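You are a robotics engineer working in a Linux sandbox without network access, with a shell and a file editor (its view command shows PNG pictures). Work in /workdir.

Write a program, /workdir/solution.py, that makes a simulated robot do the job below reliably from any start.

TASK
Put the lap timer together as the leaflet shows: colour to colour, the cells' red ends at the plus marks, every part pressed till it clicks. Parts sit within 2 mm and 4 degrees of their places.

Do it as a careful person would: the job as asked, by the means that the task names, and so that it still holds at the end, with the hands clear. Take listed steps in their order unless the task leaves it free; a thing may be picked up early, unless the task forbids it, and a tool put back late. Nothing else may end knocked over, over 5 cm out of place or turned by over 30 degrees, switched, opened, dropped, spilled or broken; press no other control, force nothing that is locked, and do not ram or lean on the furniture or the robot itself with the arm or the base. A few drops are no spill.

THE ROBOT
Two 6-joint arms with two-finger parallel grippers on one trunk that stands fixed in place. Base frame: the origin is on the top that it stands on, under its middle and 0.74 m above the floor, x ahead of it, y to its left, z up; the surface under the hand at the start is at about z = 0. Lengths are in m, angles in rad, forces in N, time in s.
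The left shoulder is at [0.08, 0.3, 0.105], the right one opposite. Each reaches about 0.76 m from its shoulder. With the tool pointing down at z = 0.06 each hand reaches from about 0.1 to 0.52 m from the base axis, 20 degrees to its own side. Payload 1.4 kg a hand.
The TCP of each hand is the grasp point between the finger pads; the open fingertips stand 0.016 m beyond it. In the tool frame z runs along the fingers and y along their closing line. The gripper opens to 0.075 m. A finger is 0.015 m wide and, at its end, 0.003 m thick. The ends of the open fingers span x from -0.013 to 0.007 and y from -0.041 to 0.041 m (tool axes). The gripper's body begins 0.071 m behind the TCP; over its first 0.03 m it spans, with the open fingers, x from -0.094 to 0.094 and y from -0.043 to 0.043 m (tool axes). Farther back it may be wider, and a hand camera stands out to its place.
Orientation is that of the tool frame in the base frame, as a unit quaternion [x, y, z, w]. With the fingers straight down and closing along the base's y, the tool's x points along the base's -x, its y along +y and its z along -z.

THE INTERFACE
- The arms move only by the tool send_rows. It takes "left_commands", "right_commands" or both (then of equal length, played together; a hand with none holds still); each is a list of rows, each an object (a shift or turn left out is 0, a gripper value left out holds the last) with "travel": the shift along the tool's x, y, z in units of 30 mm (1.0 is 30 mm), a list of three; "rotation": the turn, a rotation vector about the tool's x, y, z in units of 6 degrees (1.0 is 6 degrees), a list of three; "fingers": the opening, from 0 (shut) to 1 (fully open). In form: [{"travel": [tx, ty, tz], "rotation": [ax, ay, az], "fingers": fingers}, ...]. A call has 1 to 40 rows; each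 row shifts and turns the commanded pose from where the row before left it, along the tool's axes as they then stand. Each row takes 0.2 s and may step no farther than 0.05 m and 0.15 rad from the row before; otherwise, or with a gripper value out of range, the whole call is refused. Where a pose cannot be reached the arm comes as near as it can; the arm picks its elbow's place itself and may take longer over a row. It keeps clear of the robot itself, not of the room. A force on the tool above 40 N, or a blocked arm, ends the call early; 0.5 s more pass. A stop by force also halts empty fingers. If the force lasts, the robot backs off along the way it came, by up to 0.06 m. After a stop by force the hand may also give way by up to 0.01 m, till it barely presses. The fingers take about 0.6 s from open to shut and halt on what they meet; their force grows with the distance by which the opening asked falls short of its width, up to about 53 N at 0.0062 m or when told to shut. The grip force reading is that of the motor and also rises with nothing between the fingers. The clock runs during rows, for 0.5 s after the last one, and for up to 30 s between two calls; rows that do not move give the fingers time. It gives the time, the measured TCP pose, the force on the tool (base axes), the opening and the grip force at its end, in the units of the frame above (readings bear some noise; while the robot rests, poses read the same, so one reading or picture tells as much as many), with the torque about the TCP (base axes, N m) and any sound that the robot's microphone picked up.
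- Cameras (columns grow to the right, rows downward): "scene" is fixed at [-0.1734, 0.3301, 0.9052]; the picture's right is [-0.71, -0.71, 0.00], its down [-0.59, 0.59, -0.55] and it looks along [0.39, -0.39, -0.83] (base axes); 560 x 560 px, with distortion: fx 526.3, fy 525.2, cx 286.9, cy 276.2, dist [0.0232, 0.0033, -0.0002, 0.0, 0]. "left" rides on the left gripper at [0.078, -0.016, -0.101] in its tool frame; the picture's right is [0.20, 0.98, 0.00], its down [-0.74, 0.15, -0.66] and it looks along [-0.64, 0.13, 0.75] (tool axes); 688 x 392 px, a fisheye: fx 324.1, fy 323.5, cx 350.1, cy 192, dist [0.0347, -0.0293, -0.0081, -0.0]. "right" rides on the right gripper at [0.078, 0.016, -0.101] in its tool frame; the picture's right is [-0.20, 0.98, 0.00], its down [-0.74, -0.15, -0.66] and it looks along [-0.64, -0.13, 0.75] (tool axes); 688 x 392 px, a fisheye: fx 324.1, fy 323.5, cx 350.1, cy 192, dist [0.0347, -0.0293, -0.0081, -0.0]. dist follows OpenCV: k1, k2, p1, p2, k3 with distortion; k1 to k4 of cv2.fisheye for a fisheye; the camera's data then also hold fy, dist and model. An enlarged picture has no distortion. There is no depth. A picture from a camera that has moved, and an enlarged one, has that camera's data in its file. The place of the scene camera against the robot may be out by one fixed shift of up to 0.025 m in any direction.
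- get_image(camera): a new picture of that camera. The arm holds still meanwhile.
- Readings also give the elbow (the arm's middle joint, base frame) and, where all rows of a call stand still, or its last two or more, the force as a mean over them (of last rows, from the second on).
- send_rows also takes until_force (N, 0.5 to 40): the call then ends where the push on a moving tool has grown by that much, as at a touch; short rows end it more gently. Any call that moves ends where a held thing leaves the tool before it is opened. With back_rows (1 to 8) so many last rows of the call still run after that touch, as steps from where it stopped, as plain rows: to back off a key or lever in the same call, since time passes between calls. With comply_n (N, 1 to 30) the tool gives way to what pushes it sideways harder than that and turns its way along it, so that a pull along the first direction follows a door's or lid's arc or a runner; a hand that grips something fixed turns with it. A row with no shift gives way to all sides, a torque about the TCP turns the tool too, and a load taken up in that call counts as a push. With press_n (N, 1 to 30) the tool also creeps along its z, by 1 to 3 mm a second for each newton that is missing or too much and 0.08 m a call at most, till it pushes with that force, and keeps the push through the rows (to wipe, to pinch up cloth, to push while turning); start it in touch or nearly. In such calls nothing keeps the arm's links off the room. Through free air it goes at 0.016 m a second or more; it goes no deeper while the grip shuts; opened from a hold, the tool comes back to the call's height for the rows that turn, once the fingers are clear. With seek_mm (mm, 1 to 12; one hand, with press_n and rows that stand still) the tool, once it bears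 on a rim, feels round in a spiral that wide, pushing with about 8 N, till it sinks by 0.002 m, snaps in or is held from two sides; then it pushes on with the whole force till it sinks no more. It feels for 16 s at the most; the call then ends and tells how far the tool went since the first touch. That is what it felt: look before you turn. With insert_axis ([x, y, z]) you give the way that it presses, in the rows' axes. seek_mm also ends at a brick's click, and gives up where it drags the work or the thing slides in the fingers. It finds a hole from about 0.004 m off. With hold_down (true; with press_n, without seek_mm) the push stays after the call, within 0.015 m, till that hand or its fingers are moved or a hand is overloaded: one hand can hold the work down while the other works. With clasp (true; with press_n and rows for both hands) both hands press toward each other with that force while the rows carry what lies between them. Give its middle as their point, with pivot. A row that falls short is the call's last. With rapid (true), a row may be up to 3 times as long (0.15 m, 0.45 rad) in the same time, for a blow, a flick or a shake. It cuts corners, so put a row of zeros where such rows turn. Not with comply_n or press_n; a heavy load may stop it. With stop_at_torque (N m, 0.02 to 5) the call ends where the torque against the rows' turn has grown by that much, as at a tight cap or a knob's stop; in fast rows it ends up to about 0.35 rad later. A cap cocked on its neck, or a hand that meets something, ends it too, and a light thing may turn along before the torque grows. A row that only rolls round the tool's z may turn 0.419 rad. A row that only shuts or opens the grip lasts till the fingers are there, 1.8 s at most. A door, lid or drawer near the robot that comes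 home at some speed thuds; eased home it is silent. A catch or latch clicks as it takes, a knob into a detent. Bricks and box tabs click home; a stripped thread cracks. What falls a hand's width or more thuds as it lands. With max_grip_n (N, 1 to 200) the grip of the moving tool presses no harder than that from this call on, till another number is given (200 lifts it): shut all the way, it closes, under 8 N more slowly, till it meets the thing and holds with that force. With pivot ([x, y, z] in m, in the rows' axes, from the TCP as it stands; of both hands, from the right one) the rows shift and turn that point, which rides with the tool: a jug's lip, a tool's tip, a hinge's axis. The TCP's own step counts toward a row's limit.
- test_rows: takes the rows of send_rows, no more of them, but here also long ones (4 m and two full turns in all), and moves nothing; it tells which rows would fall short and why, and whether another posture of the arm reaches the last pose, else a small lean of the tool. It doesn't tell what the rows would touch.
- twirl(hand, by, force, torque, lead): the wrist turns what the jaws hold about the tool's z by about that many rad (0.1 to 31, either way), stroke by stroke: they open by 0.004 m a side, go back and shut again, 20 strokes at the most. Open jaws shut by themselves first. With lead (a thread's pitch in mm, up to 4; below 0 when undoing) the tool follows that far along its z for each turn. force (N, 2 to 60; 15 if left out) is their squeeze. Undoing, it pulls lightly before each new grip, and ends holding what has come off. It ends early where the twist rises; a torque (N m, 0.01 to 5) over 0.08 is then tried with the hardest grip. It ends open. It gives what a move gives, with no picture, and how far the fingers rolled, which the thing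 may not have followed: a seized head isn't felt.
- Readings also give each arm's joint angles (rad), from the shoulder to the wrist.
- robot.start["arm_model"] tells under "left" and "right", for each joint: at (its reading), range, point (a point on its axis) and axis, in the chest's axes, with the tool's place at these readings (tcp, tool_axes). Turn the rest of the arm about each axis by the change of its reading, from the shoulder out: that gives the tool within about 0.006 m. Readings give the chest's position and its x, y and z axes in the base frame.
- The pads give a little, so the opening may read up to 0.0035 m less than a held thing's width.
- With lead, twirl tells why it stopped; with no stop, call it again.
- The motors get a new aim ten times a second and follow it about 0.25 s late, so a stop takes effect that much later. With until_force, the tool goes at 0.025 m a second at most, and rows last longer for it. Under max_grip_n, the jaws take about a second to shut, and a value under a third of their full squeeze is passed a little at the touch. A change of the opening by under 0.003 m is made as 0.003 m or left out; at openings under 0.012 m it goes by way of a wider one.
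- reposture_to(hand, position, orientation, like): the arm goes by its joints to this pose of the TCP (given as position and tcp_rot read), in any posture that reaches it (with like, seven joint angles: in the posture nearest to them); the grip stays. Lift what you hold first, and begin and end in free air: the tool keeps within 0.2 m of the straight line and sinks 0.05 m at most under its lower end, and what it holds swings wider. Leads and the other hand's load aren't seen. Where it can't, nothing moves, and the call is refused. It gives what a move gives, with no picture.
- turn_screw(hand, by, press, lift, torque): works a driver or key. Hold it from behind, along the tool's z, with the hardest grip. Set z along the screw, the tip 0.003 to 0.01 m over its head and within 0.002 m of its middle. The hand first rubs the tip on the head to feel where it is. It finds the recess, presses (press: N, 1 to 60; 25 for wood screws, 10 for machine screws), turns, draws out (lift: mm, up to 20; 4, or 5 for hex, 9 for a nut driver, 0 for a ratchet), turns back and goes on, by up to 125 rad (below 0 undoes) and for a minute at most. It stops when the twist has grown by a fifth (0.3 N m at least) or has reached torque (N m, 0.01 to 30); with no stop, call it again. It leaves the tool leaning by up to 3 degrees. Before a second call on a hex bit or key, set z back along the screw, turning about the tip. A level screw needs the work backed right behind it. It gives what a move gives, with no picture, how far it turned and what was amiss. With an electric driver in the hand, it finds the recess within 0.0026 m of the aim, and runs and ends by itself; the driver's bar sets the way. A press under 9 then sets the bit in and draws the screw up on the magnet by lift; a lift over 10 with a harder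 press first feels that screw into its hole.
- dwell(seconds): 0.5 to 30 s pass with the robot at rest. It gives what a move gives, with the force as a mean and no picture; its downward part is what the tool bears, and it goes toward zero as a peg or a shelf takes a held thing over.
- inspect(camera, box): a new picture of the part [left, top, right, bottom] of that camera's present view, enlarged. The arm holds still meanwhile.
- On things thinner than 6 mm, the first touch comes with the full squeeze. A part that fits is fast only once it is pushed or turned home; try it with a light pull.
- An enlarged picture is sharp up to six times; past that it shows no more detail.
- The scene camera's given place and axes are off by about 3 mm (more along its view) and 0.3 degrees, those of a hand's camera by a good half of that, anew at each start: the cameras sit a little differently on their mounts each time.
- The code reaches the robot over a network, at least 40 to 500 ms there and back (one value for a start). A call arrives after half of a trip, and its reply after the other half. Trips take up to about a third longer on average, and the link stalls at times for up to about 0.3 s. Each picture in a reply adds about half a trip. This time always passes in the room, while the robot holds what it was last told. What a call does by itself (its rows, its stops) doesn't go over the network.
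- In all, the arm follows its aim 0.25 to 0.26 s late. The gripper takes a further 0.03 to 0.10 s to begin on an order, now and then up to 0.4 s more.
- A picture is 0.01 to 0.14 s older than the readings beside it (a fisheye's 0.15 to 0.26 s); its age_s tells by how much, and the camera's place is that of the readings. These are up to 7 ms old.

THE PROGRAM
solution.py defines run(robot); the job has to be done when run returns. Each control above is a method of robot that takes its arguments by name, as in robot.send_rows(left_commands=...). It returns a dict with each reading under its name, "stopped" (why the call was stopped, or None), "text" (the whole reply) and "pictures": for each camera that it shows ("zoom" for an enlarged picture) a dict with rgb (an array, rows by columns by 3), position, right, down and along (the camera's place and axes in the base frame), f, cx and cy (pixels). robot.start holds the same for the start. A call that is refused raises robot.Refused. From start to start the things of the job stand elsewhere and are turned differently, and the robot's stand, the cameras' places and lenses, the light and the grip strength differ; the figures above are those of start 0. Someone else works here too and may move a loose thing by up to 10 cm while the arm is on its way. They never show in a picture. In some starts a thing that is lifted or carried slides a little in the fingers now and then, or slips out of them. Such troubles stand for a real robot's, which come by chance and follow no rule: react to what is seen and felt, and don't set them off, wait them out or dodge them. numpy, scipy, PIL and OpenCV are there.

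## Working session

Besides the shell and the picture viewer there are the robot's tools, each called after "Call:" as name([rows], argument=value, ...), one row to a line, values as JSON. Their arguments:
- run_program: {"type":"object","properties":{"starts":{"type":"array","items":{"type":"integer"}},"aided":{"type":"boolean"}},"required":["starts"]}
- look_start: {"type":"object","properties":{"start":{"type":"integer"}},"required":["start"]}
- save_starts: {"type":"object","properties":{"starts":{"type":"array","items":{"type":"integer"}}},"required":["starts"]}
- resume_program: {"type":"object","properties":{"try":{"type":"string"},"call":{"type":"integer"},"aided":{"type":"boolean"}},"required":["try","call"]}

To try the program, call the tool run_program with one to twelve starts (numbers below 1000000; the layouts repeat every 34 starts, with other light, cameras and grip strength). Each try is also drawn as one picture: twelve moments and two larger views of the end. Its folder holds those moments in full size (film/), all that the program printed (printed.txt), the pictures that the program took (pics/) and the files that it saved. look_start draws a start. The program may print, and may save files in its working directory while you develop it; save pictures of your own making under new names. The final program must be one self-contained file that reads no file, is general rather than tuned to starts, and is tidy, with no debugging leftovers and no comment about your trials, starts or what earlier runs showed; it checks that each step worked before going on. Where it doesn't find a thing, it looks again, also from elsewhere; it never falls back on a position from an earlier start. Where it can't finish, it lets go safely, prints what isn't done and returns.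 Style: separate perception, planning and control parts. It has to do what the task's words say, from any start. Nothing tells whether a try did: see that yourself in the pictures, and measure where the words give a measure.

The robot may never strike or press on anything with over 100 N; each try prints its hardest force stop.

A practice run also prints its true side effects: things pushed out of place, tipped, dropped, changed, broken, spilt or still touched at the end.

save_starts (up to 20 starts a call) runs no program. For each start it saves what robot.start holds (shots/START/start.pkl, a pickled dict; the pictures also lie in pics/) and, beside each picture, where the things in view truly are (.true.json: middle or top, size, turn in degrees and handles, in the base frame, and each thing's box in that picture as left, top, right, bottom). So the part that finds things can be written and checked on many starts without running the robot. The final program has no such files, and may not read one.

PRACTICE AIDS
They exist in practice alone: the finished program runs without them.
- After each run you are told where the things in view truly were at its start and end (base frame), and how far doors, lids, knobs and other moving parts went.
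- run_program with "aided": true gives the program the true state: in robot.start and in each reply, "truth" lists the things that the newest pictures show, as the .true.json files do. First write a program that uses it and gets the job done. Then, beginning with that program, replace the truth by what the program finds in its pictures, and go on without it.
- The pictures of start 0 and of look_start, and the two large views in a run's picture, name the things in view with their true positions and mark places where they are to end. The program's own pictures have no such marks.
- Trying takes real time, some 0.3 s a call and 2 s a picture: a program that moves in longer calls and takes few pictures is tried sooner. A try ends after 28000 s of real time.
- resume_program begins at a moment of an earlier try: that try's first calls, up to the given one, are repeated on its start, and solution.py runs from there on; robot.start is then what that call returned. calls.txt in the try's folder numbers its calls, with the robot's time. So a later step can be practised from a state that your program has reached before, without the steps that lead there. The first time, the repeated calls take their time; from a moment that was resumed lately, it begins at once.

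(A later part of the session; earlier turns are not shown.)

```bash
cd /workdir; cat src/z_job.py src/n_survey.py src/i_routes.py
```

```text
# ======================================================================================
# The job
# ======================================================================================

class Job:
    PATIENCE = 12  # troubles with one part

    def __init__(self, robot):
        self.bench = Bench()
        self.worker = Worker(robot, self.bench)
        self.survey = Survey(self.worker)
        self.handler = Handler(self.worker, self.survey)

    def assemble(self):
        for step in self.bench.steps:
            while waiting := [part for part in step if part.state != "seated"]:
                part = min(waiting, key=lambda p: (p.state == "loose", p.troubles // 4, self.handler.ease(p, waiting)))
                mark = len(self.worker.link.catches)
                self.fit(part)
                if -1 in self.worker.link.catches[mark:]:
                    self.handler.secure(part)
            self.handler.secure()

    def fit(self, part):
        """Work on a part till it is seated, or lies loose after some troubles."""
        limit = part.troubles + 4
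        for tools in self.worker.barred.values():
            tools.clear()
        while part.state != "seated" and (part.troubles < limit or part.state != "loose"):
            try:
                self.advance(part)
            except SETBACKS as trouble:
                print("Trouble:", trouble if isinstance(trouble, Trouble) else __import__("traceback").format_exc()[-900:])  #D
                part.troubles += 1
                with contextlib.suppress(*SETBACKS):
                    self.handler.recover()
                if part.troubles >= self.PATIENCE:
                    raise

    def advance(self, part):
        """Do the next thing toward seating a part."""
        for side, load in self.worker.loads.items():
            if load:
                return self.handler.deliver(side, aside=load.part is not part)
        if part.state == "placed":
            return self.handler.press(part)
        if part.pose is None:
            return self.survey.search(part)
        try:
            return self.handler.take(part)
        except Blocked:
            return self.handler.clear_round(part)

    def leave(self):
        """Put down what is held, and take the hands well away."""
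        for side, load in self.worker.loads.items():
            with contextlib.suppress(*SETBACKS):
                if load:
                    self.handler.deliver(side, aside=True)
            with contextlib.suppress(*SETBACKS):
                if self.worker.loads[side]:
                    self.handler.put_down_here(side)
                self.worker.rest([side])


def run(robot):
    job = Job(robot)
    try:
        job.survey.begin()
        job.assemble()
    except SETBACKS as trouble:
        print(f"Stopped because {trouble}.")
    job.leave()
    undone = [part.kind.name for part in job.bench.parts if part.state != "seated"]
    if job.handler.undone():
        undone.append("a catch that came undone")
    print(f"Not done: {', '.join(undone)}." if undone else "Done: every part has clicked home.")


# ======================================================================================
# Looking the table over
# ======================================================================================

class Survey:
    """Finds the things on the table, and keeps the bench's record of them up to date."""

    MIDDLE = np.array([0.3, 0, 0])

    def __init__(self, worker):
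        self.worker, self.bench = worker, worker.bench
        self.grounds = [PEG_BLOCK, CELL_REST]

    def begin(self):
        worker, bench, ridges = self.worker, self.bench, RidgeMap()
        worker.rest()
        name = self.find_base()
        for side in sorted(MIRROR, key=lambda side: side != name):
            worker.calibrate(side)
        self.find_leaflet()
        for count, view in enumerate(self.sweep(), 1):
            bench.measure_table(view)
            ridges.add(view, bench.things(PEG_BLOCK, CELL_REST))
            if not bench.missing() and count >= 6 or count >= 24:
                poses = {shape: ridges.find(shape) for shape in (PEG_BLOCK, CELL_REST)}
                bench.fixtures.update({shape: pose for shape, pose in poses.items() if pose is not None})
                if count >= 16 or all(pose is not None for pose in poses.values()):
                    break
        self.grounds = GROUNDS
        for part in bench.parts:
            if part.pose is not None:
                self.note(part, part.pose, part.pose[:3, 3] + Z)

    def overviews(self, point, radius, sides=MIRROR):
        """Wide pictures of the surroundings of a point, by the hands' cameras from several sides."""
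        sights = []
        for side in [*sides] * 3:
            try:
                self.worker.face(point, 0.38, [side], sights)
            except NoWay:
                continue
            view = self.worker.view(side, point, radius)
            sights.append(unit(point - view.eye))
            yield side, view

    def find_base(self):
        first = [("scene", self.worker.view("scene", self.MIDDLE, 0.36))]
        for name, view in itertools.chain(first, self.overviews(self.MIDDLE, 0.36)):
            fit = find_marked(view, BASE, [])
            if fit:
                self.bench.base = flat_pose(*fit.pose[:2, 3], heading(fit.pose[:3, 0]))
                return name
        raise Trouble("the timer's base is nowhere to be seen")

    def find_leaflet(self):
        views = []
        for _, view in self.overviews(self.MIDDLE + 0.12 * X, 0.75):
            views.append(view)
            pose = find_leaflet(views, self.bench.things()) if len(views) > 1 else None
            if pose is not None:
                self.bench.fixtures[LEAFLET] = pose
                break
        for view in views:
            self.bench.measure_table(view)

    def sweep(self):
        """Look the table over with the hands' cameras, the most doubtful places first; yields each view."""
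        tried, sights = [], []
        while len(tried) < 40:
            point = self.bench.most_doubtful(tried)
            shun = [sight for sight, other in zip(sights, tried) if length(other - point) < 0.1]
            tried.append(point)
            sights.append(0 * Z)
            try:
                view = self.worker.view(self.worker.face(point, 0.3, shun=shun), point, 0.18)
            except NoWay:
                continue
            sights[-1] = unit(point - view.eye)
            self.take_in(view)
            yield view

    def search(self, part):
        if not any(part.pose is not None for _ in self.sweep()):
            raise Trouble(f"the {part.kind.name} is nowhere to be seen")

    def take_in(self, view, *known):
        """Bring the record of the loose parts, but for those named, up to date with a view."""
        bench = self.bench
        bench.note_seen(view)
        for part in bench.parts:
            if part.state == "loose" and part.pose is not None and part not in known:
                self.check(view, part)
        for part in bench.missing():
            fit = part.kind is LID and find_marked(view, LID.shape, bench.things(), (0, 0.015, 0.03))
            if fit:
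                part.pose = fit.pose
        sightings, riddles = find_parts(view, [part.kind for part in bench.missing()], bench.things(), self.grounds,
                                        lambda point: bench.on_table(point, -0.02))
        for sighting in sightings:
            part = next((part for part in bench.missing() if part.kind is sighting.kind), None)
            if part:
                self.note(part, sighting.pose, view.eye)
        for point in riddles:
            bench.suspect(point, 0.03, 5)

    def note(self, part, pose, eye):
        part.pose = settled(part.kind.shape, pose, eye, self.bench.things(part))

    def check(self, view, part):
        """Fit a part anew if the view shows its place, and give it up as missing if it is plainly not there."""
        others = self.bench.things(part)
        if agreement(view, part.kind.shape, part.pose, others)[2] > 0.6:
            sighting = Sighting(view, part.kind, part.pose, others)
            if sighting.good:
                self.note(part, sighting.pose, view.eye)
            elif sighting.share > 0.85 and sighting.fill < 0.45:
                self.lose(part)

    def lose(self, part):
        self.bench.suspect(part.pose[:3, 3], 0.1, 5)
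        self.bench.suspect(part.pose[:3, 3], 0.3, 0.5)
        part.pose, part.state = None, "loose"

    def examine(self, side, part):
        """A close look at a part that isn't held, and at its surroundings; False if it isn't there."""
        shape, others = part.kind.shape, self.bench.things(part)
        middle = carry(part.pose, shape.middle)
        view = self.worker.view(side, middle, shape.radius + 0.04)
        guesses = [part.pose] + slide_onto(view, shape, part.pose, 0.012 * view.scale(middle), others, 1)
        sightings = [Sighting(view, part.kind, guess, others) for guess in guesses]
        if part.kind is not LID:
            sightings += recognise(view, [part.kind], view.project(middle), others)
        best = best_of(sightings)
        print("   examine", part.kind.name, [round(s.merit) for s in sightings], "q%.2f f%.2f" % (max(s.fit.quality for s in sightings), max(s.fill for s in sightings)), best and (difference(best.pose, part.pose) / np.repeat([MM, DEG], 3)).round(1))  #D
        if best:
            self.note(part, best.pose, view.eye)
            self.take_in(view, part)
        else:
            self.lose(part)
            self.take_in(self.worker.view(side, middle, 0.17))
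        return best is not None

    def sight_timer(self, view, in_front=()):
        """The timer's pose in a view, or None if it isn't made out."""
        bench = self.bench
        face, offset = bench.timer_face()
        riders = [part for part in bench.parts if part.state == "seated" and face is BASE]
        shape = Shape(face.solids + [solid.placed(part.seat) for part in riders for solid in part.kind.shape.solids])
        others = [thing for thing in bench.things(BASE, *riders) if thing[0] is not face] + list(in_front)
        fit = Fit([view], shape, bench.base @ offset, stiffness((8, 8, 4), (1, 1, 3)), 24, others=others, count=1200)
        print("   timer", round(fit.quality, 2), fit.count, (difference(fit.pose, bench.base @ offset) / np.repeat([MM, DEG], 3)).round(1), fit.count and (np.sqrt(np.diag(fit.covariance)) / np.repeat([MM, DEG], 3)).round(2))  #D
        return fit.pose @ inverse(offset) if fit.quality > 0.4 and fit.count > 60 else None

    def find_timer(self, side):
        """Look for the timer from farther off, and note it if it has been moved."""
        bench = self.bench
        shape, offset = bench.timer_face()
        riders = [(part.kind.shape, inverse(offset) @ part.seat) for part in bench.mounted() if part.kind is not LID]
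        for _, view in self.overviews(bench.base[:3, 3], 0.22, [side]):
            fit = find_marked(view, shape, bench.things(BASE, *bench.mounted()), [offset[2, 3]], riders)
            if fit:
                change = difference(fit.pose @ inverse(offset), bench.base)
                if length(change[:2]) > 0.005 or abs(change[5]) > 2 * DEG:
                    bench.move_timer(fit.pose @ inverse(offset))
                return


# ======================================================================================
# Planning: which arm and grip take a part to its seat, and where it is set down on the way
# ======================================================================================

HOVER = 0.05


def turnings(kind, pose):
    """The poses, all alike to look at, in which a part's grips are worth trying."""
    if not kind.round:
        return pose[None]
    return pose @ spins(2, evenly(24) if abs(pose[2, 2]) > 0.9 else [heading(pose[2, :2])])


def hold_costs(space, tools, widths):
    """What it costs to take or leave a thing with these tool poses, and how wide the fingers may open there."""
    costs, openings = np.full(len(tools), np.inf), widths + 0.005
    chosen = np.flatnonzero((tools[:, 2, 2] < -0.3) & (np.abs(tools[:, 2, 1]) < 0.35))
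    chosen = chosen[space.build.slack(space.build.joints(raised(tools[chosen], HOVER))) > 0.04]
    for width in np.unique(widths[chosen]):
        for batch in np.array_split(chosen[widths[chosen] == width], 1 + len(chosen) // 3000):
            price = np.full(len(batch), np.inf)
            for play, margin, toll in ((0.005, 0, 2.0), (0.008, 0, 1.4), (0.005, 4, 0.7), (0.014, 4, 0)):
                clear = space.terrain.gap(carry(tools[batch], finger_probes(width, width + play)), margin) > -0.5 * MM
                price[clear], openings[batch[clear]] = toll, width + play
            batch, price = batch[np.isfinite(price)], price[np.isfinite(price)]
            costs[batch] = price + space.stance_costs(tools[batch], width + 0.01) + 2 * (1 + tools[batch, 2, 2])
            batch = batch[np.isfinite(costs[batch])]
            above = raised(tools[batch], HOVER)
            costs[batch[space.arm_gap(space.build.joints(above), above, width + 0.01) < 0]] = np.inf
    return costs, openings


def free_spots(terrain, bench, radius, near, count=16):
    """Open places of the table within reach, well apart, the first of them close to a point.

    Every third is one that both arms reach, as long as there are such."""
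    spots = Bench.SPOTS
    free = bench.on_table(spots, 0.08) & (terrain.height(spots, 8) < MM)
    room = np.minimum(0.01 * cv2.distanceTransform(free.astype(np.uint8), cv2.DIST_L2, 5), radius + 0.05)
    reach = np.array([np.linalg.norm(spots - foot_of(side), axis=-1) for side in MIRROR])
    shared = (reach < 0.48).all(0)
    merit = np.where((room > min(radius, 0.06) + 0.015) & ((reach > 0.15) & (reach < 0.55)).any(0),
                     room + 0.01 * shared - 0.15 * np.linalg.norm(spots - near, axis=-1), -np.inf)
    chosen = []
    while len(chosen) < count and np.isfinite(merit.max()):
        chosen.append(spots.reshape(-1, 3)[np.argmax(merit + shared * (len(chosen) % 3 == 2))])
        merit[np.linalg.norm(spots - chosen[-1], axis=-1) < 0.04 + 0.005 * len(chosen)] = -np.inf
    return np.reshape(chosen, (-1, 3))


class Move:
    """An arm, the pose of its tool, the pose of the part there, and the fingers' width and opening."""

    def __init__(self, side, tool, pose, width, opening, cost):
        self.side, self.tool, self.pose, self.width, self.opening, self.cost = side, tool, pose, width, opening, cost

    def resembles(self, other):
        return self.side == other.side and alike(self.tool, other.tool)


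def end_first(tool, cell):
    """Poses of the tool that dip one end of a cell into its holder and draw it up to the wall there,
    so that the other end clears its own wall. Both poses given are those at the seat."""
    along = cell[:3, 2] * (1 if cell[:3, 2] @ tool[:3, 2] >= 0 else -1)
    steps = (-3, 23, 6), (-3, 19, 6), (-3, 16, 6), (-3, 14, 6), (1.5, 14, 6), (2, 13, 6), (2, 9, 6), (0.5, 6, 0)
    return [shift((ahead * along + height * Z) * MM) @ spin_about(cell[:3, 3], tilt * DEG * np.cross(Z, along)) @ tool
            for ahead, height, tilt in steps]


class Route:
    """The costs of all ways to bring one part to its seat, for each arm and grip that may hold it.

    Without a seat, the goal is just to put the part out of the way. The more trouble the part has given,
    the more chance has a say in the choice, so that what failed isn't simply tried again."""

    REGRIP = 2.5

    def __init__(self, spaces, bench, part, seat):
        self.spaces, self.bench, self.kind, self.seat = spaces, bench, part.kind, seat
        self.origin, self.attempts = part.pose[:3, 3], part.troubles + max(part.takings - 3, 0)
        self.whim = min(0.5 * self.attempts, 2.5)
        self.poses = np.array([grip.pose for grip in self.kind.grips])
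        self.widths = np.array([grip.width for grip in self.kind.grips])
        self.seating = np.array([grip.seats for grip in self.kind.grips])
        self.to_go = np.full((len(spaces), len(self.poses)), np.inf)
        if seat is not None:
            self.to_go[:, self.seating] = self.seat_costs(self.poses[self.seating], self.widths[self.seating])[0].min(1)
        self.places = self.stop_costs = self.stop_openings = self.detours = self.worth = None
        self.depth = 0

    def chance(self, shape):
        return self.whim * np.random.default_rng(self.attempts).random(shape)

    def costs(self, poses, grips, widths):
        """Costs and openings for each arm, pose of the part and grip, and the tool's poses."""
        tools = poses[:, None] @ grips
        found = [hold_costs(space, tools.reshape(-1, 4, 4), np.tile(widths, len(poses))) for space in self.spaces]
        return (*np.reshape(np.swapaxes(found, 0, 1), (2, len(found), len(poses), len(grips))), tools)

    def seat_costs(self, grips, widths):
        """As costs, at the seat; there the camera should look down on the work, and the joints have play to spare."""
        costs, openings, tools = self.costs(turnings(self.kind, self.seat), grips, widths)
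        wanted = (tools, 0.25 if self.kind is CELL else 0.12), (raised(tools, HOVER + 0.006), 0.1)
        play = [np.min([space.build.slack(space.build.joints(poses.reshape(-1, 4, 4))) / slack
                        for poses, slack in wanted], axis=0) for space in self.spaces]
        costs += 4 * np.clip(1 - np.reshape(play, costs.shape), 0, 1)
        costs += np.reshape([space.push_costs(tools.reshape(-1, 4, 4)) for space in self.spaces], costs.shape)
        return costs + 6 * np.clip(-tools[..., 2, 0] - 0.2, 0, 1), openings, tools

    def survey_places(self):
        kind, terrain = self.kind, self.spaces[0].terrain
        spots = free_spots(terrain, self.bench, kind.shape.radius, self.origin)
        if self.seat is None:
            spots = spots[np.linalg.norm(spots - self.origin, axis=1) > 0.1]
        places = np.reshape([flat_pose(x, y, angle) @ rest for x, y, _ in spots for angle in evenly(12)
                             for rest in kind.rests[:kind.placings]], (-1, 4, 4))
        self.places = places[terrain.height(carry(places, shape_probes(kind.shape)), 20).max(1, initial=0) < MM]
        self.stop_costs, self.stop_openings, _ = self.costs(self.places, self.poses, self.widths)
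        spots = self.places[:, :3, 3]
        self.detours = (4 * np.linalg.norm(spots - self.origin, axis=1) + 0.5 * terrain.fall_risk(spots[:, None])
                        + 2 * np.linalg.norm(spots - self.bench.base[:3, 3], axis=1) - 0.8
                        + self.chance(len(spots)))

    def departures(self, grip):
        """By how many degrees a grip differs from each known one; infinite where that holds the part elsewhere."""
        change = inverse(self.poses) @ grip
        near = np.linalg.norm(carry(change, PINCH) - PINCH, axis=1) < 0.009
        return np.where(near, Rotation.from_matrix(change[:, :3, :3]).magnitude() / DEG, np.inf)

    def tipping(self, grip, leniency=1.0):
        """The toll for letting a part go that is held with this grip, with the tool posed as for each known grip."""
        angles = self.departures(grip)
        return np.where(angles < leniency * self.kind.topple + 0.1, (angles / 22) ** 2, np.inf)

    def deepen(self):
        """Allow for setting the part down once more."""
        if self.places is None:
            self.survey_places()
        onward = 0 if self.seat is None else (self.stop_costs + self.to_go[:, None]).min((0, 2))
        self.worth = self.REGRIP + self.detours + onward
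        leaving = (self.stop_costs + self.worth[:, None]).min(1, initial=np.inf)
        tolls = np.array([self.tipping(grip) for grip in self.poses])
        self.to_go = np.minimum(self.to_go, (leaving[:, None] + tolls).min(2))
        self.depth += 1

    def choices(self, pose):
        """How many ways there are to take the part from a pose."""
        return np.isfinite(self.costs(turnings(self.kind, pose), self.poses, self.widths)[0]).sum()

    def takings(self, pose, begun=None):
        """Ways to take the part from a pose, the best first; those like a move already begun are preferred."""
        poses = turnings(self.kind, pose)
        costs, openings, tools = self.costs(poses, self.poses, self.widths)
        while np.isfinite(costs).any() and self.depth < 3 and (
                (costs + self.to_go[:, None]).min() > self.REGRIP * (self.depth + 1) + 1):
            self.deepen()
        costs += self.to_go[:, None] + self.chance(costs.shape)
        if begun:
            changes = np.linalg.norm(tools - begun.tool, axis=(2, 3))
            costs += [1.5 * (np.minimum(changes, 1) if space.side == begun.side else 1 + 0 * changes)
                      for space in self.spaces]
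        return [Move(self.spaces[a].side, tools[p, g], poses[p], self.widths[g], openings[a, p, g], costs[a, p, g])
                for a, p, g in cheapest(costs)] or self.askew_takings(pose, begun)

    def askew_takings(self, pose, begun):
        """Ways to take the part with the hand turned off a proper grip, so that the fingers turn it as they shut."""
        poses = turnings(self.kind, pose)
        proper = (poses[:, None] @ self.poses).reshape(-1, 4, 4)
        chosen = np.flatnonzero((proper[:, 2, 2] < -0.6) & (np.abs(proper[:, 2, 1]) < 0.2))
        moves = []
        for angle in np.array([-16, 16, -32, 32, -48, 48][:6 if self.kind.round else 4]) * DEG:
            turns = np.reshape([spin_about(carry(proper[i], PINCH), angle * Z) for i in chosen], (-1, 4, 4))
            widths = self.widths[chosen % len(self.poses)]
            spans = (widths / np.cos(angle) + 0.02 * abs(np.tan(angle))).round(3)
            for space in self.spaces:
                costs, openings = hold_costs(space, turns @ proper[chosen], spans)
                costs = np.where(openings <= FULL_OPENING, costs + 2 * abs(angle) + self.chance(len(costs)), np.inf)
                moves += [Move(space.side, turns[i] @ proper[chosen[i]], turns[i] @ poses[chosen[i] // len(self.poses)],
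                               widths[i], openings[i], costs[i]) for i, in cheapest(costs)]
        return sorted(moves, key=lambda move: move.cost - 1.5 * bool(begun and move.resembles(begun)))

    def seatings(self, side, grip, width):
        """Ways to seat the part while it is held like this, the best first."""
        if self.seat is None or self.departures(grip)[self.seating].min() > max(self.kind.topple, 6):
            return []
        costs, openings, tools = self.seat_costs(grip[None], np.array([width]))
        arm = list(MIRROR).index(side)
        return [Move(side, tools[p, 0], tools[p, 0] @ inverse(grip), width, openings[arm, p, 0], costs[arm, p, 0])
                for p, _ in cheapest(costs[arm])]

    def near_misses(self, side, grip, width):
        """The tool's poses at the seat for the known grips that this one is all but the same as."""
        return [move.tool for known in self.poses[self.departures(grip) < 3]
                for move in self.seatings(side, known, width)]

    def leavings(self, side, grip, width):
        """Ways to set the part down on the table while it is held like this, the best first."""
        if self.depth == 0:
            self.deepen()
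        arm, grips = list(MIRROR).index(side), np.concatenate([self.poses, [grip]])
        own_tools = raised(self.places @ grip, 3 * MM)
        own_costs, own_openings = hold_costs(self.spaces[arm], own_tools, np.full(len(own_tools), width))
        costs = np.column_stack([self.stop_costs[arm] + self.tipping(grip, 1.3), own_costs])
        openings = np.column_stack([self.stop_openings[arm], own_openings])
        while self.depth < 3 and not np.isfinite(costs + self.worth[:, None]).any():
            self.deepen()
        costs, moves = costs + np.minimum(self.worth, 50)[:, None], []
        for p, g in cheapest(costs):
            tool = self.places[p] @ grips[g]
            tool = raised(tool, -carry(tool @ inverse(grip), self.kind.shape.points)[:, 2].min())
            moves.append(Move(side, tool, self.places[p], width, openings[p, g], costs[p, g]))
        return moves


def cheapest(costs, count=40):
    """The indices of the least finite costs."""
    order = np.argsort(costs, axis=None)[:count]
    return [np.unravel_index(i, costs.shape) for i in order if np.isfinite(costs.flat[i])]
```

```bash
cd /workdir; cat dev/eng.py dev/k9.py; cat src/d_vision.py | sed -n 1,279p
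```

```text
import sys,glob,os,pickle,json,time
sys.path.insert(0,'/workdir')
for _f in sorted(glob.glob('/workdir/src/[a-y]_*.py')): exec(compile(open(_f).read(),_f,'exec'))
from mont import mont
np.set_printoptions(suppress=True,linewidth=160,precision=3)
def cam_of(p):
    R=np.array([p['right'],p['down'],p['along']]).T
    u,_,v=np.linalg.svd(R);return pose_of(u@v,p['position'])
def tcp_of(last,h): return pose_of(Rotation.from_quat(last[h+'_tcp_rot']).as_matrix(),last[h+'_position'])
def loadrun(d):
    d='/workdir/runs/'+d
    L=pickle.load(open(d+'/log.pkl','rb'));F=sorted(f for f in glob.glob(d+'/pics/*.png') if not os.path.basename(f).startswith('000'))
    assert len(L)==len(F),(len(L),len(F))
    for l,f in zip(L,F): l['p']['rgb']=cv2.imread(f)[:,:,::-1].copy();l['file']=f
    return L
def gains_of(d,c): return white_balance(cv2.imread(f'/workdir/runs/{d}/pics/000_{c}.png')[:,:,::-1])
def canvas(view,s=1):
    im=np.clip(view.rgb*255,0,255).astype(np.uint8)[:,:,::-1].copy()
    return cv2.resize(im,None,fx=s,fy=s,interpolation=cv2.INTER_CUBIC) if s!=1 else im
def draw(im,view,shape,pose,s=1,col=None,others=(),count=400):
    o=Outline(view,shape,pose,others,count)
    if len(o.points)==0: return im
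    px,_=o.place(pose);f,n,w=o.match(pose,3)
    for p,ww,cr in zip(px,w,o.crease):
        cv2.circle(im,tuple((((p+.5)*s-.5)*16).astype(int).tolist()),int(16*1.0),col or ((255,255,0) if ww>.3 else (255,0,255)),-1,cv2.LINE_AA,4)
    return im
class Replay:
    """Recorded views of a run."""
    def __init__(s,d):
        s.d=d=d if d.startswith('/') else '/workdir/runs/'+d;s.start=pickle.load(open(d+'/start.pkl','rb'));s.recs=[]
        with open(d+'/views.pkl','rb') as f:
            while True:
                try: s.recs.append(pickle.load(f))
                except EOFError: break
        s.files=sorted(glob.glob(d+'/pics/*_zoom.png'),key=lambda f:int(os.path.basename(f).split('_')[0]))
        s.tints={c:[] for c in('scene','left','right')};s.layout=int(d.split('start')[-1])%34
    def worker(s,i,values=None):
        r=s.recs[i];b=Bench();w=Worker(s,b);w.link.readings=r['readings'];vv=(r['values'] if values is None else values).copy();w.rig.adopt(np.r_[vv[:34],vv[-3:]])
        b.base=r['base'];b.table=r['table'];b.fixtures={globals()[n]:p for n,p in r['fixtures'].items()}
        for q,(p,st) in zip(b.parts,r['parts']): q.pose,q.state=p,st
        w.loads={k:l and Load(b.parts[l[0]],*l[1:]) for k,l in r['loads'].items()}
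        for a in w.arms.values(): a.aim=a.reading()
        return w
    def view(s,i,final=False,w=None):
        r=s.recs[i];w=w or s.worker(i,s.recs[-1]['values'] if final else None);p=dict(r['p']);p['rgb']=cv2.imread(s.files[i])[:,:,::-1].copy()
        v=View(p,w.rig.camera(r['name'],camera_pose(p)),s.tints[r['name']],w.own_parts(r['name']));v.n=r['n'];v.name=r['name'];return v
    def find(s,n): return int(np.argmin([abs(r["n"]-n) for r in s.recs]))
def label(im,t,y=16,sc=.55):
    cv2.putText(im,t,(3,y),0,sc,(0,0,0),4,cv2.LINE_AA);cv2.putText(im,t,(3,y),0,sc,(255,255,255),1,cv2.LINE_AA);return im
def small(im,n): return cv2.resize(im,(n,n),interpolation=cv2.INTER_AREA)
exec(open('/workdir/dev/eng.py').read())
np.set_printoptions(precision=1,suppress=True,linewidth=160)
import re,glob
for d in sorted(glob.glob('/workdir/runs/03[126]_*')+glob.glob('/workdir/runs/02[4-7]_*')):
    R=None
    if not os.path.exists(d+'/views.pkl'): continue
    for l in open(d+'/log.txt'):
        m=re.match(r'\[(\d+)\]\s+in hand (\S+) (\S+) q(\S+) f(\S+) \[(.*)\]',l)
        if not m or abs(float(m[6].split()[4]))<6: continue
        try:
            R=R or Replay(os.path.basename(d));i=R.find(int(m[1]));[R.view(j) for j in range(max(0,i-8),i)];w=R.worker(i);v=R.view(i,w=w)
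        except Exception as e: print('skip',d,repr(e)[:60]);continue
        w.view=lambda *a:v;h=Handler(w,None);side=v.name
        print(d[-12:],w.loads[side].part.kind.name,' '.join(l.split()),end='\n      ->');h.look_in_hand(side)


# ======================================================================================
# Perception: pictures, and the fitting of shapes to them
# ======================================================================================

TABLE_TINT = np.array([1.0, 0.815, 0.59], np.float32)


def likeness(hsv, colour):
    """How well (0 to 1) HSV values agree with a colour, given as an index or an array of them."""
    h, s, v = np.moveaxis(hsv, -1, 0)
    margins = []
    for table in (COLOUR_TABLE, GLARE_TABLE):
        hue, spread, low_s, high_s, low_v, high_v = np.moveaxis(table[colour], -1, 0)
        off_hue = np.abs((h - hue + 180) % 360 - 180) * np.where(low_s > 0, 1, np.clip((s - 0.12) / 0.18, 0, 1))
        margins.append(np.minimum.reduce([(spread - off_hue) / 8, (s - low_s) / 0.14, (high_s - s) / 0.14,
                                          (v - low_v) / 0.08, (high_v - v) / 0.2]))
    return np.clip(0.5 + np.maximum(*margins), 0, 1)


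def table_tone(rgb):
    """The usual colour of the table's wood in a picture, or None if little of it shows."""
    pixels = np.ascontiguousarray(rgb[::4, ::4], np.float32)
    h, s, v = np.moveaxis(cv2.cvtColor(pixels, cv2.COLOR_RGB2HSV), -1, 0)
    wood = (h > 20) & (h < 48) & (s > 0.22) & (s < 0.62) & (v > 0.15) & (v < 0.98)
    return np.median(pixels[wood], axis=0) if wood.mean() > 0.03 else None


def camera_pose(picture):
    axes = np.array([picture["right"], picture["down"], picture["along"]], float).T
    return pose_of(Rotation.from_matrix(axes).as_matrix(), picture["position"])


class View:
    """An undistorted picture, the pose of its camera and the things known to stand in the way."""

    def __init__(self, picture, camera, tints, blockers):
        """`tints` lists how the wood looked to this camera so far; the picture's colours are set right by them."""
        rgb = picture["rgb"].astype(np.float32) / 255
        tone = table_tone(rgb)
        if tone is not None:
            tints.append(tone / tone[0])
        level = np.percentile(rgb[::4, ::4], 92) + 0.05 if tone is None else tone[0]
        self.rgb = rgb * (0.7 / level * TABLE_TINT / np.median(tints or [TABLE_TINT], axis=0)).astype(np.float32)
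        self.burnt = (picture["rgb"] > 240).sum(2) > 1
        self.given = camera_pose(picture)
        self.f, self.centre = picture["f"], np.array([picture["cx"], picture["cy"]])
        self.size = np.array(self.rgb.shape[1::-1])
        self.camera, self.blockers = camera, list(blockers)
        self._blurred = {}

    @property
    def eye(self):
        return self.camera[:3, 3]

    def blurred(self, sigma):
        if sigma not in self._blurred:
            self._blurred[sigma] = cv2.GaussianBlur(self.rgb, (0, 0), sigma)
        return self._blurred[sigma]

    def hsv(self):
        if "hsv" not in self._blurred:
            self._blurred["hsv"] = cv2.cvtColor(self.blurred(1.0), cv2.COLOR_RGB2HSV)
        return self._blurred["hsv"]

    def mask(self, colour):
        return likeness(self.hsv(), COLOUR_INDEX[colour])

    def project(self, points):
        local = (np.asarray(points) - self.eye) @ self.camera[:3, :3]
        return local[..., :2] / np.maximum(local[..., 2:], 1e-3) * self.f + self.centre

    def rays(self, pixels):
        flat = (np.asarray(pixels, float) - self.centre) / self.f
        return unit(np.concatenate([flat, np.ones_like(flat[..., :1])], -1) @ self.camera[:3, :3].T)

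    def on_level(self, pixels, height):
        rays = self.rays(pixels)
        return self.eye + rays * ((height - self.eye[2]) / np.minimum(rays[..., 2:], -1e-3))

    def shows(self, pixels, margin=0):
        return np.all((pixels >= margin) & (pixels <= self.size - 1 - margin), axis=-1)

    def sample(self, image, pixels):
        """An image's values at pixels; naught outside the picture."""
        columns, rows = np.moveaxis(np.clip(pixels + 0.5, 0, self.size - 1).astype(int), -1, 0)
        return (image[rows, columns].T * self.shows(pixels).T).T

    def scale(self, points):
        """Pixels per metre at points."""
        return self.f / np.maximum((points - self.eye) @ self.camera[:3, 2], 0.02)

    def first_hit(self, things, rays):
        """Depth, thing number, solid number and colour of what each ray meets first."""
        depth = np.full(len(rays), np.inf)
        thing, solid, colour = (np.full(len(rays), value) for value in (-1, -1, ANY))
        for number, (shape, pose) in enumerate(things):
            d, s = shape.cast(carry(inverse(pose), self.eye), rays @ pose[:3, :3])
            closer = d < depth
            if closer.any():
                depth[closer], thing[closer], solid[closer] = d[closer], number, s[closer]
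                colour[closer] = shape.tints(pose, self.eye, rays[closer], d[closer], s[closer])
        return depth, thing, solid, colour

    def cover(self, things, margin=0):
        """The pixels that these things take up, widened by so many pixels."""
        covered = np.zeros(self.size[::-1], np.uint8)
        for shape, pose in things:
            for solid in shape.solids:
                points = carry(pose, solid.points)
                if ((points - self.eye) @ self.camera[:3, 2]).max() > 0.03:
                    outline = cv2.convexHull(np.clip(self.project(points), -2e4, 2e4).astype(np.int32))
                    cv2.fillConvexPoly(covered, outline, 1)
        return cv2.dilate(covered, np.ones((2 * int(margin) + 1,) * 2, np.uint8)) > 0


class Outline:
    """The edges of a shape that a view should show, with the colours expected on both sides."""

    def __init__(self, view, shape, pose, others=(), count=260):
        self.view = view
        scale = view.scale(carry(pose, shape.middle))
        spacing = max(3.0, 14 * min(shape.radius * scale, 450) / count) / scale
        points, tangents, owner, crease = shape.contour(carry(inverse(pose), view.eye), spacing)
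        self.points, self.tangents, self.spacing = points, tangents, spacing
        pixels, normals = self.place(pose)
        framed = view.shows(pixels, 4)
        self.keep(framed)
        pixels, normals, owner, crease = pixels[framed], normals[framed], owner[framed], crease[framed]
        things = [(shape, pose), *others, *view.blockers]
        distance = np.linalg.norm(carry(pose, self.points) - view.eye, axis=1)
        bevel = np.array([s.bevel for s in shape.solids])[owner]
        step = (np.maximum(1.5, (0.25 * MM + 0.45 * bevel) * view.f / distance))[:, None] * normals
        hits = view.first_hit(things, view.rays(np.vstack([pixels - step, pixels + step])))
        depth, thing, solid, colours = (column.reshape(2, -1) for column in hits)
        own = (thing == 0) & (solid == owner)
        covered = (~own & (depth < distance - 1.5 * MM - 6 * np.linalg.norm(step, axis=1) * distance / view.f)).any(0)
        contrast = (SHADED[colours[0]] != SHADED[colours[1]]) | (colours == ANY).any(0)
        distinct = np.where(crease, own.all(0), own.any(0) & contrast)
        mirrors_table = (own & (colours == ANY)).any(0) & ~crease
        self.colours, self.crease = colours.T, crease
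        self.faint = np.where(shape.colours[owner] == STEEL, mirrors_table, crease)
        self.keep(distinct & ~covered, "colours", "crease", "faint")

    def keep(self, chosen, *more):
        for name in ("points", "tangents", *more):
            setattr(self, name, getattr(self, name)[chosen])

    def place(self, pose):
        pixels = self.view.project(carry(pose, self.points))
        ahead = unit(self.view.project(carry(pose, self.points + 0.1 * MM * self.tangents)) - pixels)
        return pixels, ahead[:, ::-1] * (1, -1)

    def response(self, pixels, normals, offsets, stride):
        """How much the picture looks like the expected edge at these offsets along the normals."""
        image = self.view.blurred(0.8 * stride)
        spots = pixels[:, None] + offsets[None, :, None] * normals[:, None]
        sideways = 1.5 * stride * normals[:, None, ::-1] * (1, -1)
        profile = sum(cv2.remap(image, (spots + k * sideways).astype(np.float32), None, cv2.INTER_LINEAR,
                                borderMode=cv2.BORDER_REPLICATE) for k in (-1, 0, 1)) / 3
        hsv = cv2.cvtColor(profile, cv2.COLOR_RGB2HSV)
        tone = np.sqrt(profile + 0.02)
        slope = tone[:, 4:-2] - tone[:, 2:-4]
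        slope = np.linalg.norm(slope - 0.6 * slope.mean(2, keepdims=True), axis=2)
        first, second = (likeness(hsv, self.colours[:, k, None]) for k in (0, 1))
        agree = (0.05 + first[:, :-6]) * (0.05 + second[:, 6:])
        change = np.maximum(first[:, :-6] - first[:, 6:], second[:, 6:] - second[:, :-6])
        vague = self.crease | (COLOUR_TABLE[self.colours, 5] - COLOUR_TABLE[self.colours, 4] > 2.9).all(1)
        gate = agree * np.where(vague[:, None], 0.7, 0.25 + 0.75 * np.clip(change, 0, 1))
        return slope, gate

    def match(self, pose, reach):
        """For each edge point: the pixel of the best edge within reach, its normal and a weight."""
        pixels, normals = self.place(pose)
        stride = 1 if reach <= 10 else 2 if reach <= 24 else 4
        half = int(np.ceil(reach / stride)) + 1
        offsets = np.arange(-half - 3, half + 4) * float(stride)
        slope, gate = self.response(pixels, normals, offsets, stride)
        offsets = offsets[3:-3]
        peak = np.zeros(slope.shape, bool)
        peak[:, 1:-1] = (slope[:, 1:-1] >= slope[:, :-2]) & (slope[:, 1:-1] > slope[:, 2:])
        merit = np.where(peak, gate * slope / (slope + 0.03), 0)
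        best = np.clip(np.argmax(merit * np.exp(-0.7 * (offsets / reach) ** 2), axis=1), 1, len(offsets) - 2)
        rows = np.arange(len(best))
        before, at, after = (slope[rows, best + k] for k in (-1, 0, 1))
        fine = np.clip(0.5 * (before - after) / np.minimum(before - 2 * at + after, -1e-6), -0.5, 0.5)
        found = pixels + (offsets[best] + fine * stride)[:, None] * normals
        return found, normals, np.clip(merit[rows, best] / 0.4, 0, 1) ** 2

    def equations(self, pose, found, normals):
        """Misfits in pixels, and how they change with a twist of the pose."""
        view = self.view
        arms = self.points @ pose[:3, :3].T
        local = (arms + pose[:3, 3] - view.eye) @ view.camera[:3, :3]
        flat = local[:, :2] / local[:, 2:]
        gradient = np.column_stack([normals, -np.sum(normals * flat, 1)]) * (view.f / local[:, 2:])
        gradient = gradient @ view.camera[:3, :3].T
        misfit = np.sum(normals * (found - flat * view.f - view.centre), 1)
        return misfit, np.hstack([gradient, np.cross(arms, gradient)])


def stiffness(shifts, turns, axes=np.eye(3), about=np.zeros(3)):
    """Information matrix of a belief that is uncertain by these mm and degrees along the axes.

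    The shifts hold for the point that lies `about` from the origin of the pose."""
    to_point = np.eye(6)
    to_point[:3, 3:] = np.cross(np.eye(3), about).T
    spread = np.r_[np.broadcast_to(shifts, 3) * MM, np.broadcast_to(turns, 3) * DEG]
    root = (np.kron(np.eye(2), axes.T) / spread[:, None]) @ to_point
    return root.T @ root


class Fit:
    """A shape's pose, refined on the edges of one or more views from a guess and a prior belief."""

    def __init__(self, views, shape, guess, belief, reach=12, prior=None, others=(), count=260):
        prior = guess if prior is None else prior
        self.pose, self.quality, self.count, self.extent = guess, 0.0, 0, 0.0
        self.information, self.covariance, self.outlines = np.zeros((6, 6)), np.linalg.inv(belief), []
        reaches = [reach]
        while reaches[-1] > 3.1:
            reaches.append(max(3.0, reaches[-1] * 0.6))
        for stage, reach in enumerate(reaches + [3.0]):
            if stage % 2 == 0:
                self.outlines = [o for o in (Outline(v, shape, self.pose, others, count) for v in views)
                                 if len(o.points) > 5]
            if not self.outlines:
                return
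            matches = [o.match(self.pose, reach) for o in self.outlines]
            trust = np.concatenate([m[2] * np.where(o.faint, 0.4, 1) for o, m in zip(self.outlines, matches)])
            for _ in range(3):
                parts = [o.equations(self.pose, *m[:2]) for o, m in zip(self.outlines, matches)]
                misfit, jacobian = (np.concatenate(column) for column in zip(*parts))
                noise = max(1.0, reach / 3)
                weight = trust / (1 + (misfit / noise) ** 2) ** 2 / (2.5 * noise) ** 2
                self.information = jacobian.T @ (weight[:, None] * jacobian)
                pull = jacobian.T @ (weight * misfit) - belief @ difference(self.pose, prior)
                self.pose = nudged(self.pose, np.linalg.solve(self.information + belief, pull))
        plain = ~np.concatenate([o.faint for o in self.outlines])
        self.count = int(plain.sum())
        self.extent = sum(o.spacing * np.sum(~o.faint) for o in self.outlines)
        self.quality = float(np.sum((np.sqrt(trust) / (1 + (misfit / 2) ** 4))[plain]) / max(self.count, 1))
        self.covariance = np.linalg.inv(self.information + belief)


VIVID = ("red", "orange", "yellow", "green", "pale green", "blue", "purple")


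def slide_onto(view, shape, pose, reach, others=(), choices=2):
    """Poses, shifted across the line of sight by up to `reach` pixels, at which the colours agree best."""
    outline = Outline(view, shape, pose, others, count=400)
    if len(outline.points) < 10:
        return [pose]
    pixels, normals = outline.place(pose)
    cell, span = 4, int(reach / 4) + 1
    score = np.zeros((2 * span + 1, 2 * span + 1), np.float32)
    for colour in VIVID:
        side = (SHADED[outline.colours] == SHADED[COLOUR_INDEX[colour]]) @ np.array([-1, 1])
        if np.count_nonzero(side) < 3:
            continue
        mask = cv2.GaussianBlur(cv2.resize(view.mask(colour), None, fx=1 / cell, fy=1 / cell,
                                           interpolation=cv2.INTER_AREA), (0, 0), 1.2)
        template = np.zeros(mask.shape, np.float32)
        for sign, distance in ((1, 3), (-1, -9)):
            spots = ((pixels + side[:, None] * distance * normals)[side != 0] / cell).astype(int)
            np.add.at(template, tuple(np.clip(spots, 0, np.array(mask.shape[::-1]) - 1).T[::-1]), sign)
        score += cv2.matchTemplate(np.pad(mask, span), template, cv2.TM_CCORR)
    offsets = (np.indices(score.shape)[::-1] - span) * cell
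    score *= np.exp(-0.3 * np.sum(offsets ** 2, 0) / reach ** 2)
    middle = carry(pose, outline.points.mean(0))
    poses = []
    for _ in range(choices):
        row, column = np.unravel_index(score.argmax(), score.shape)
        if score[row, column] <= 0:
            break
        poses.append(shift(view.camera[:3, :2] @ offsets[:, row, column] / view.scale(middle)) @ pose)
        score[max(row - 5, 0):row + 6, max(column - 5, 0):column + 6] = 0
    return poses or [pose]
```

```bash
cd /workdir; for r in runs/03[4-8]*; do [ -f $r/log.txt ] && grep -H "examine knob" $r/log.txt | cut -c1-170; done; cat runs/037_start194/printed.txt; sed -n 270,330p runs/037_start194/calls.txt | cut -c1-200
```

```text
runs/035_start116/log.txt:[877]    examine knob [557, 558, 547, 324, 315, 291, 292] q0.97 f0.97 [ 2.2  1.2  3.5  1.5 -2.2  0.2]
runs/036_start139/log.txt:[742]    examine knob [543, 549, 543, 235, 247, 221, 199] q0.96 f0.96 [ 0.8 -4.4  2.3  0.4 -0.5 -0.8]
runs/036_start148/log.txt:[718]    examine knob [561, 560, 557, 297, 287, 268, 279] q0.97 f0.97 [-2.5  0.2  2.   0.7 -1.2  0.6]
runs/036_start151/log.txt:[836]    examine knob [533, 535, 523, 372, 363, 240, 358] q0.92 f0.94 [-5.7  1.3  1.2  2.8  0.5 -0.5]
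runs/036_start165/log.txt:[770]    examine knob [533, 536, 539, 285, 290, 264, 252] q0.94 f0.97 [-1.5 -0.3  3.1  1.4 -0.3 -1.4]
runs/038_start189/log.txt:[776]    examine knob [538, 538, 537, 253, 261, 235, 220] q0.95 f0.94 [-2.4 -1.6  2.   2.1  0.7 -2.3]
runs/038_start194/log.txt:[800]    examine knob [402, 557, 397, 371, 390, 320, 292] q0.96 f0.99 [ 1.3  3.2  4.8 -0.7 -1.9 -6.5]
runs/038_start194/log.txt:[817]    examine knob [304, 433, 370, 269, 228, 233, 217] q0.75 f0.98 [ 1.5  0.2  2.1 -0.5  0.5  4.3]
runs/038_start194/log.txt:[884]    examine knob [559, 557, 559, 319, 318, 296, 544] q0.96 f0.98 [ -1.    1.1   3.3  -1.1  -1.4 -66.3]
runs/038_start194/log.txt:[948]    examine knob [560, 561, 561, 336, 325, 555, 290] q0.97 f0.97 [-0.8 -1.2  3.7 -2.4  0.8 -0.3]
runs/038_start194/log.txt:[1011]    examine knob [552, 557, 541, 301, 326, 285, 289] q0.95 f0.98 [-2.7 -1.3  3.2 -2.2  0.4 -3.8]
Stopped because the blue receiver has been taken up again and again.
Not done: blue receiver, cell, cell, processor, lid, red aerial, yellow aerial, green aerial, blue aerial, knob.
270 577.2 s test_rows
271 577.3 s inspect
272 577.8 s inspect
273 579.3 s send_rows
274 580.3 s send_rows
275 581.2 s send_rows
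276 582.3 s send_rows
277 583.7 s send_rows
278 585.9 s send_rows
279 586.9 s send_rows
280 589.3 s send_rows
281 592.7 s send_rows
282 593.1 s test_rows
283 593.1 s test_rows
284 595.7 s send_rows
285 599.1 s test_rows
286 599.2 s test_rows
287 599.3 s test_rows
288 604.3 s send_rows
289 608.8 s send_rows
290 612.1 s test_rows
291 613.0 s send_rows
292 616.6 s test_rows
293 624.9 s send_rows
294 625.0 s inspect
295 630.0 s send_rows
296 630.0 s test_rows
297 633.5 s test_rows
298 635.1 s send_rows
299 635.1 s inspect
300 640.6 s send_rows
301 640.6 s test_rows
302 643.8 s test_rows
303 645.4 s send_rows
304 648.4 s test_rows
305 649.4 s send_rows
306 652.3 s test_rows
307 657.1 s send_rows
308 661.7 s send_rows
309 661.7 s inspect
310 666.1 s test_rows
311 670.7 s send_rows
```

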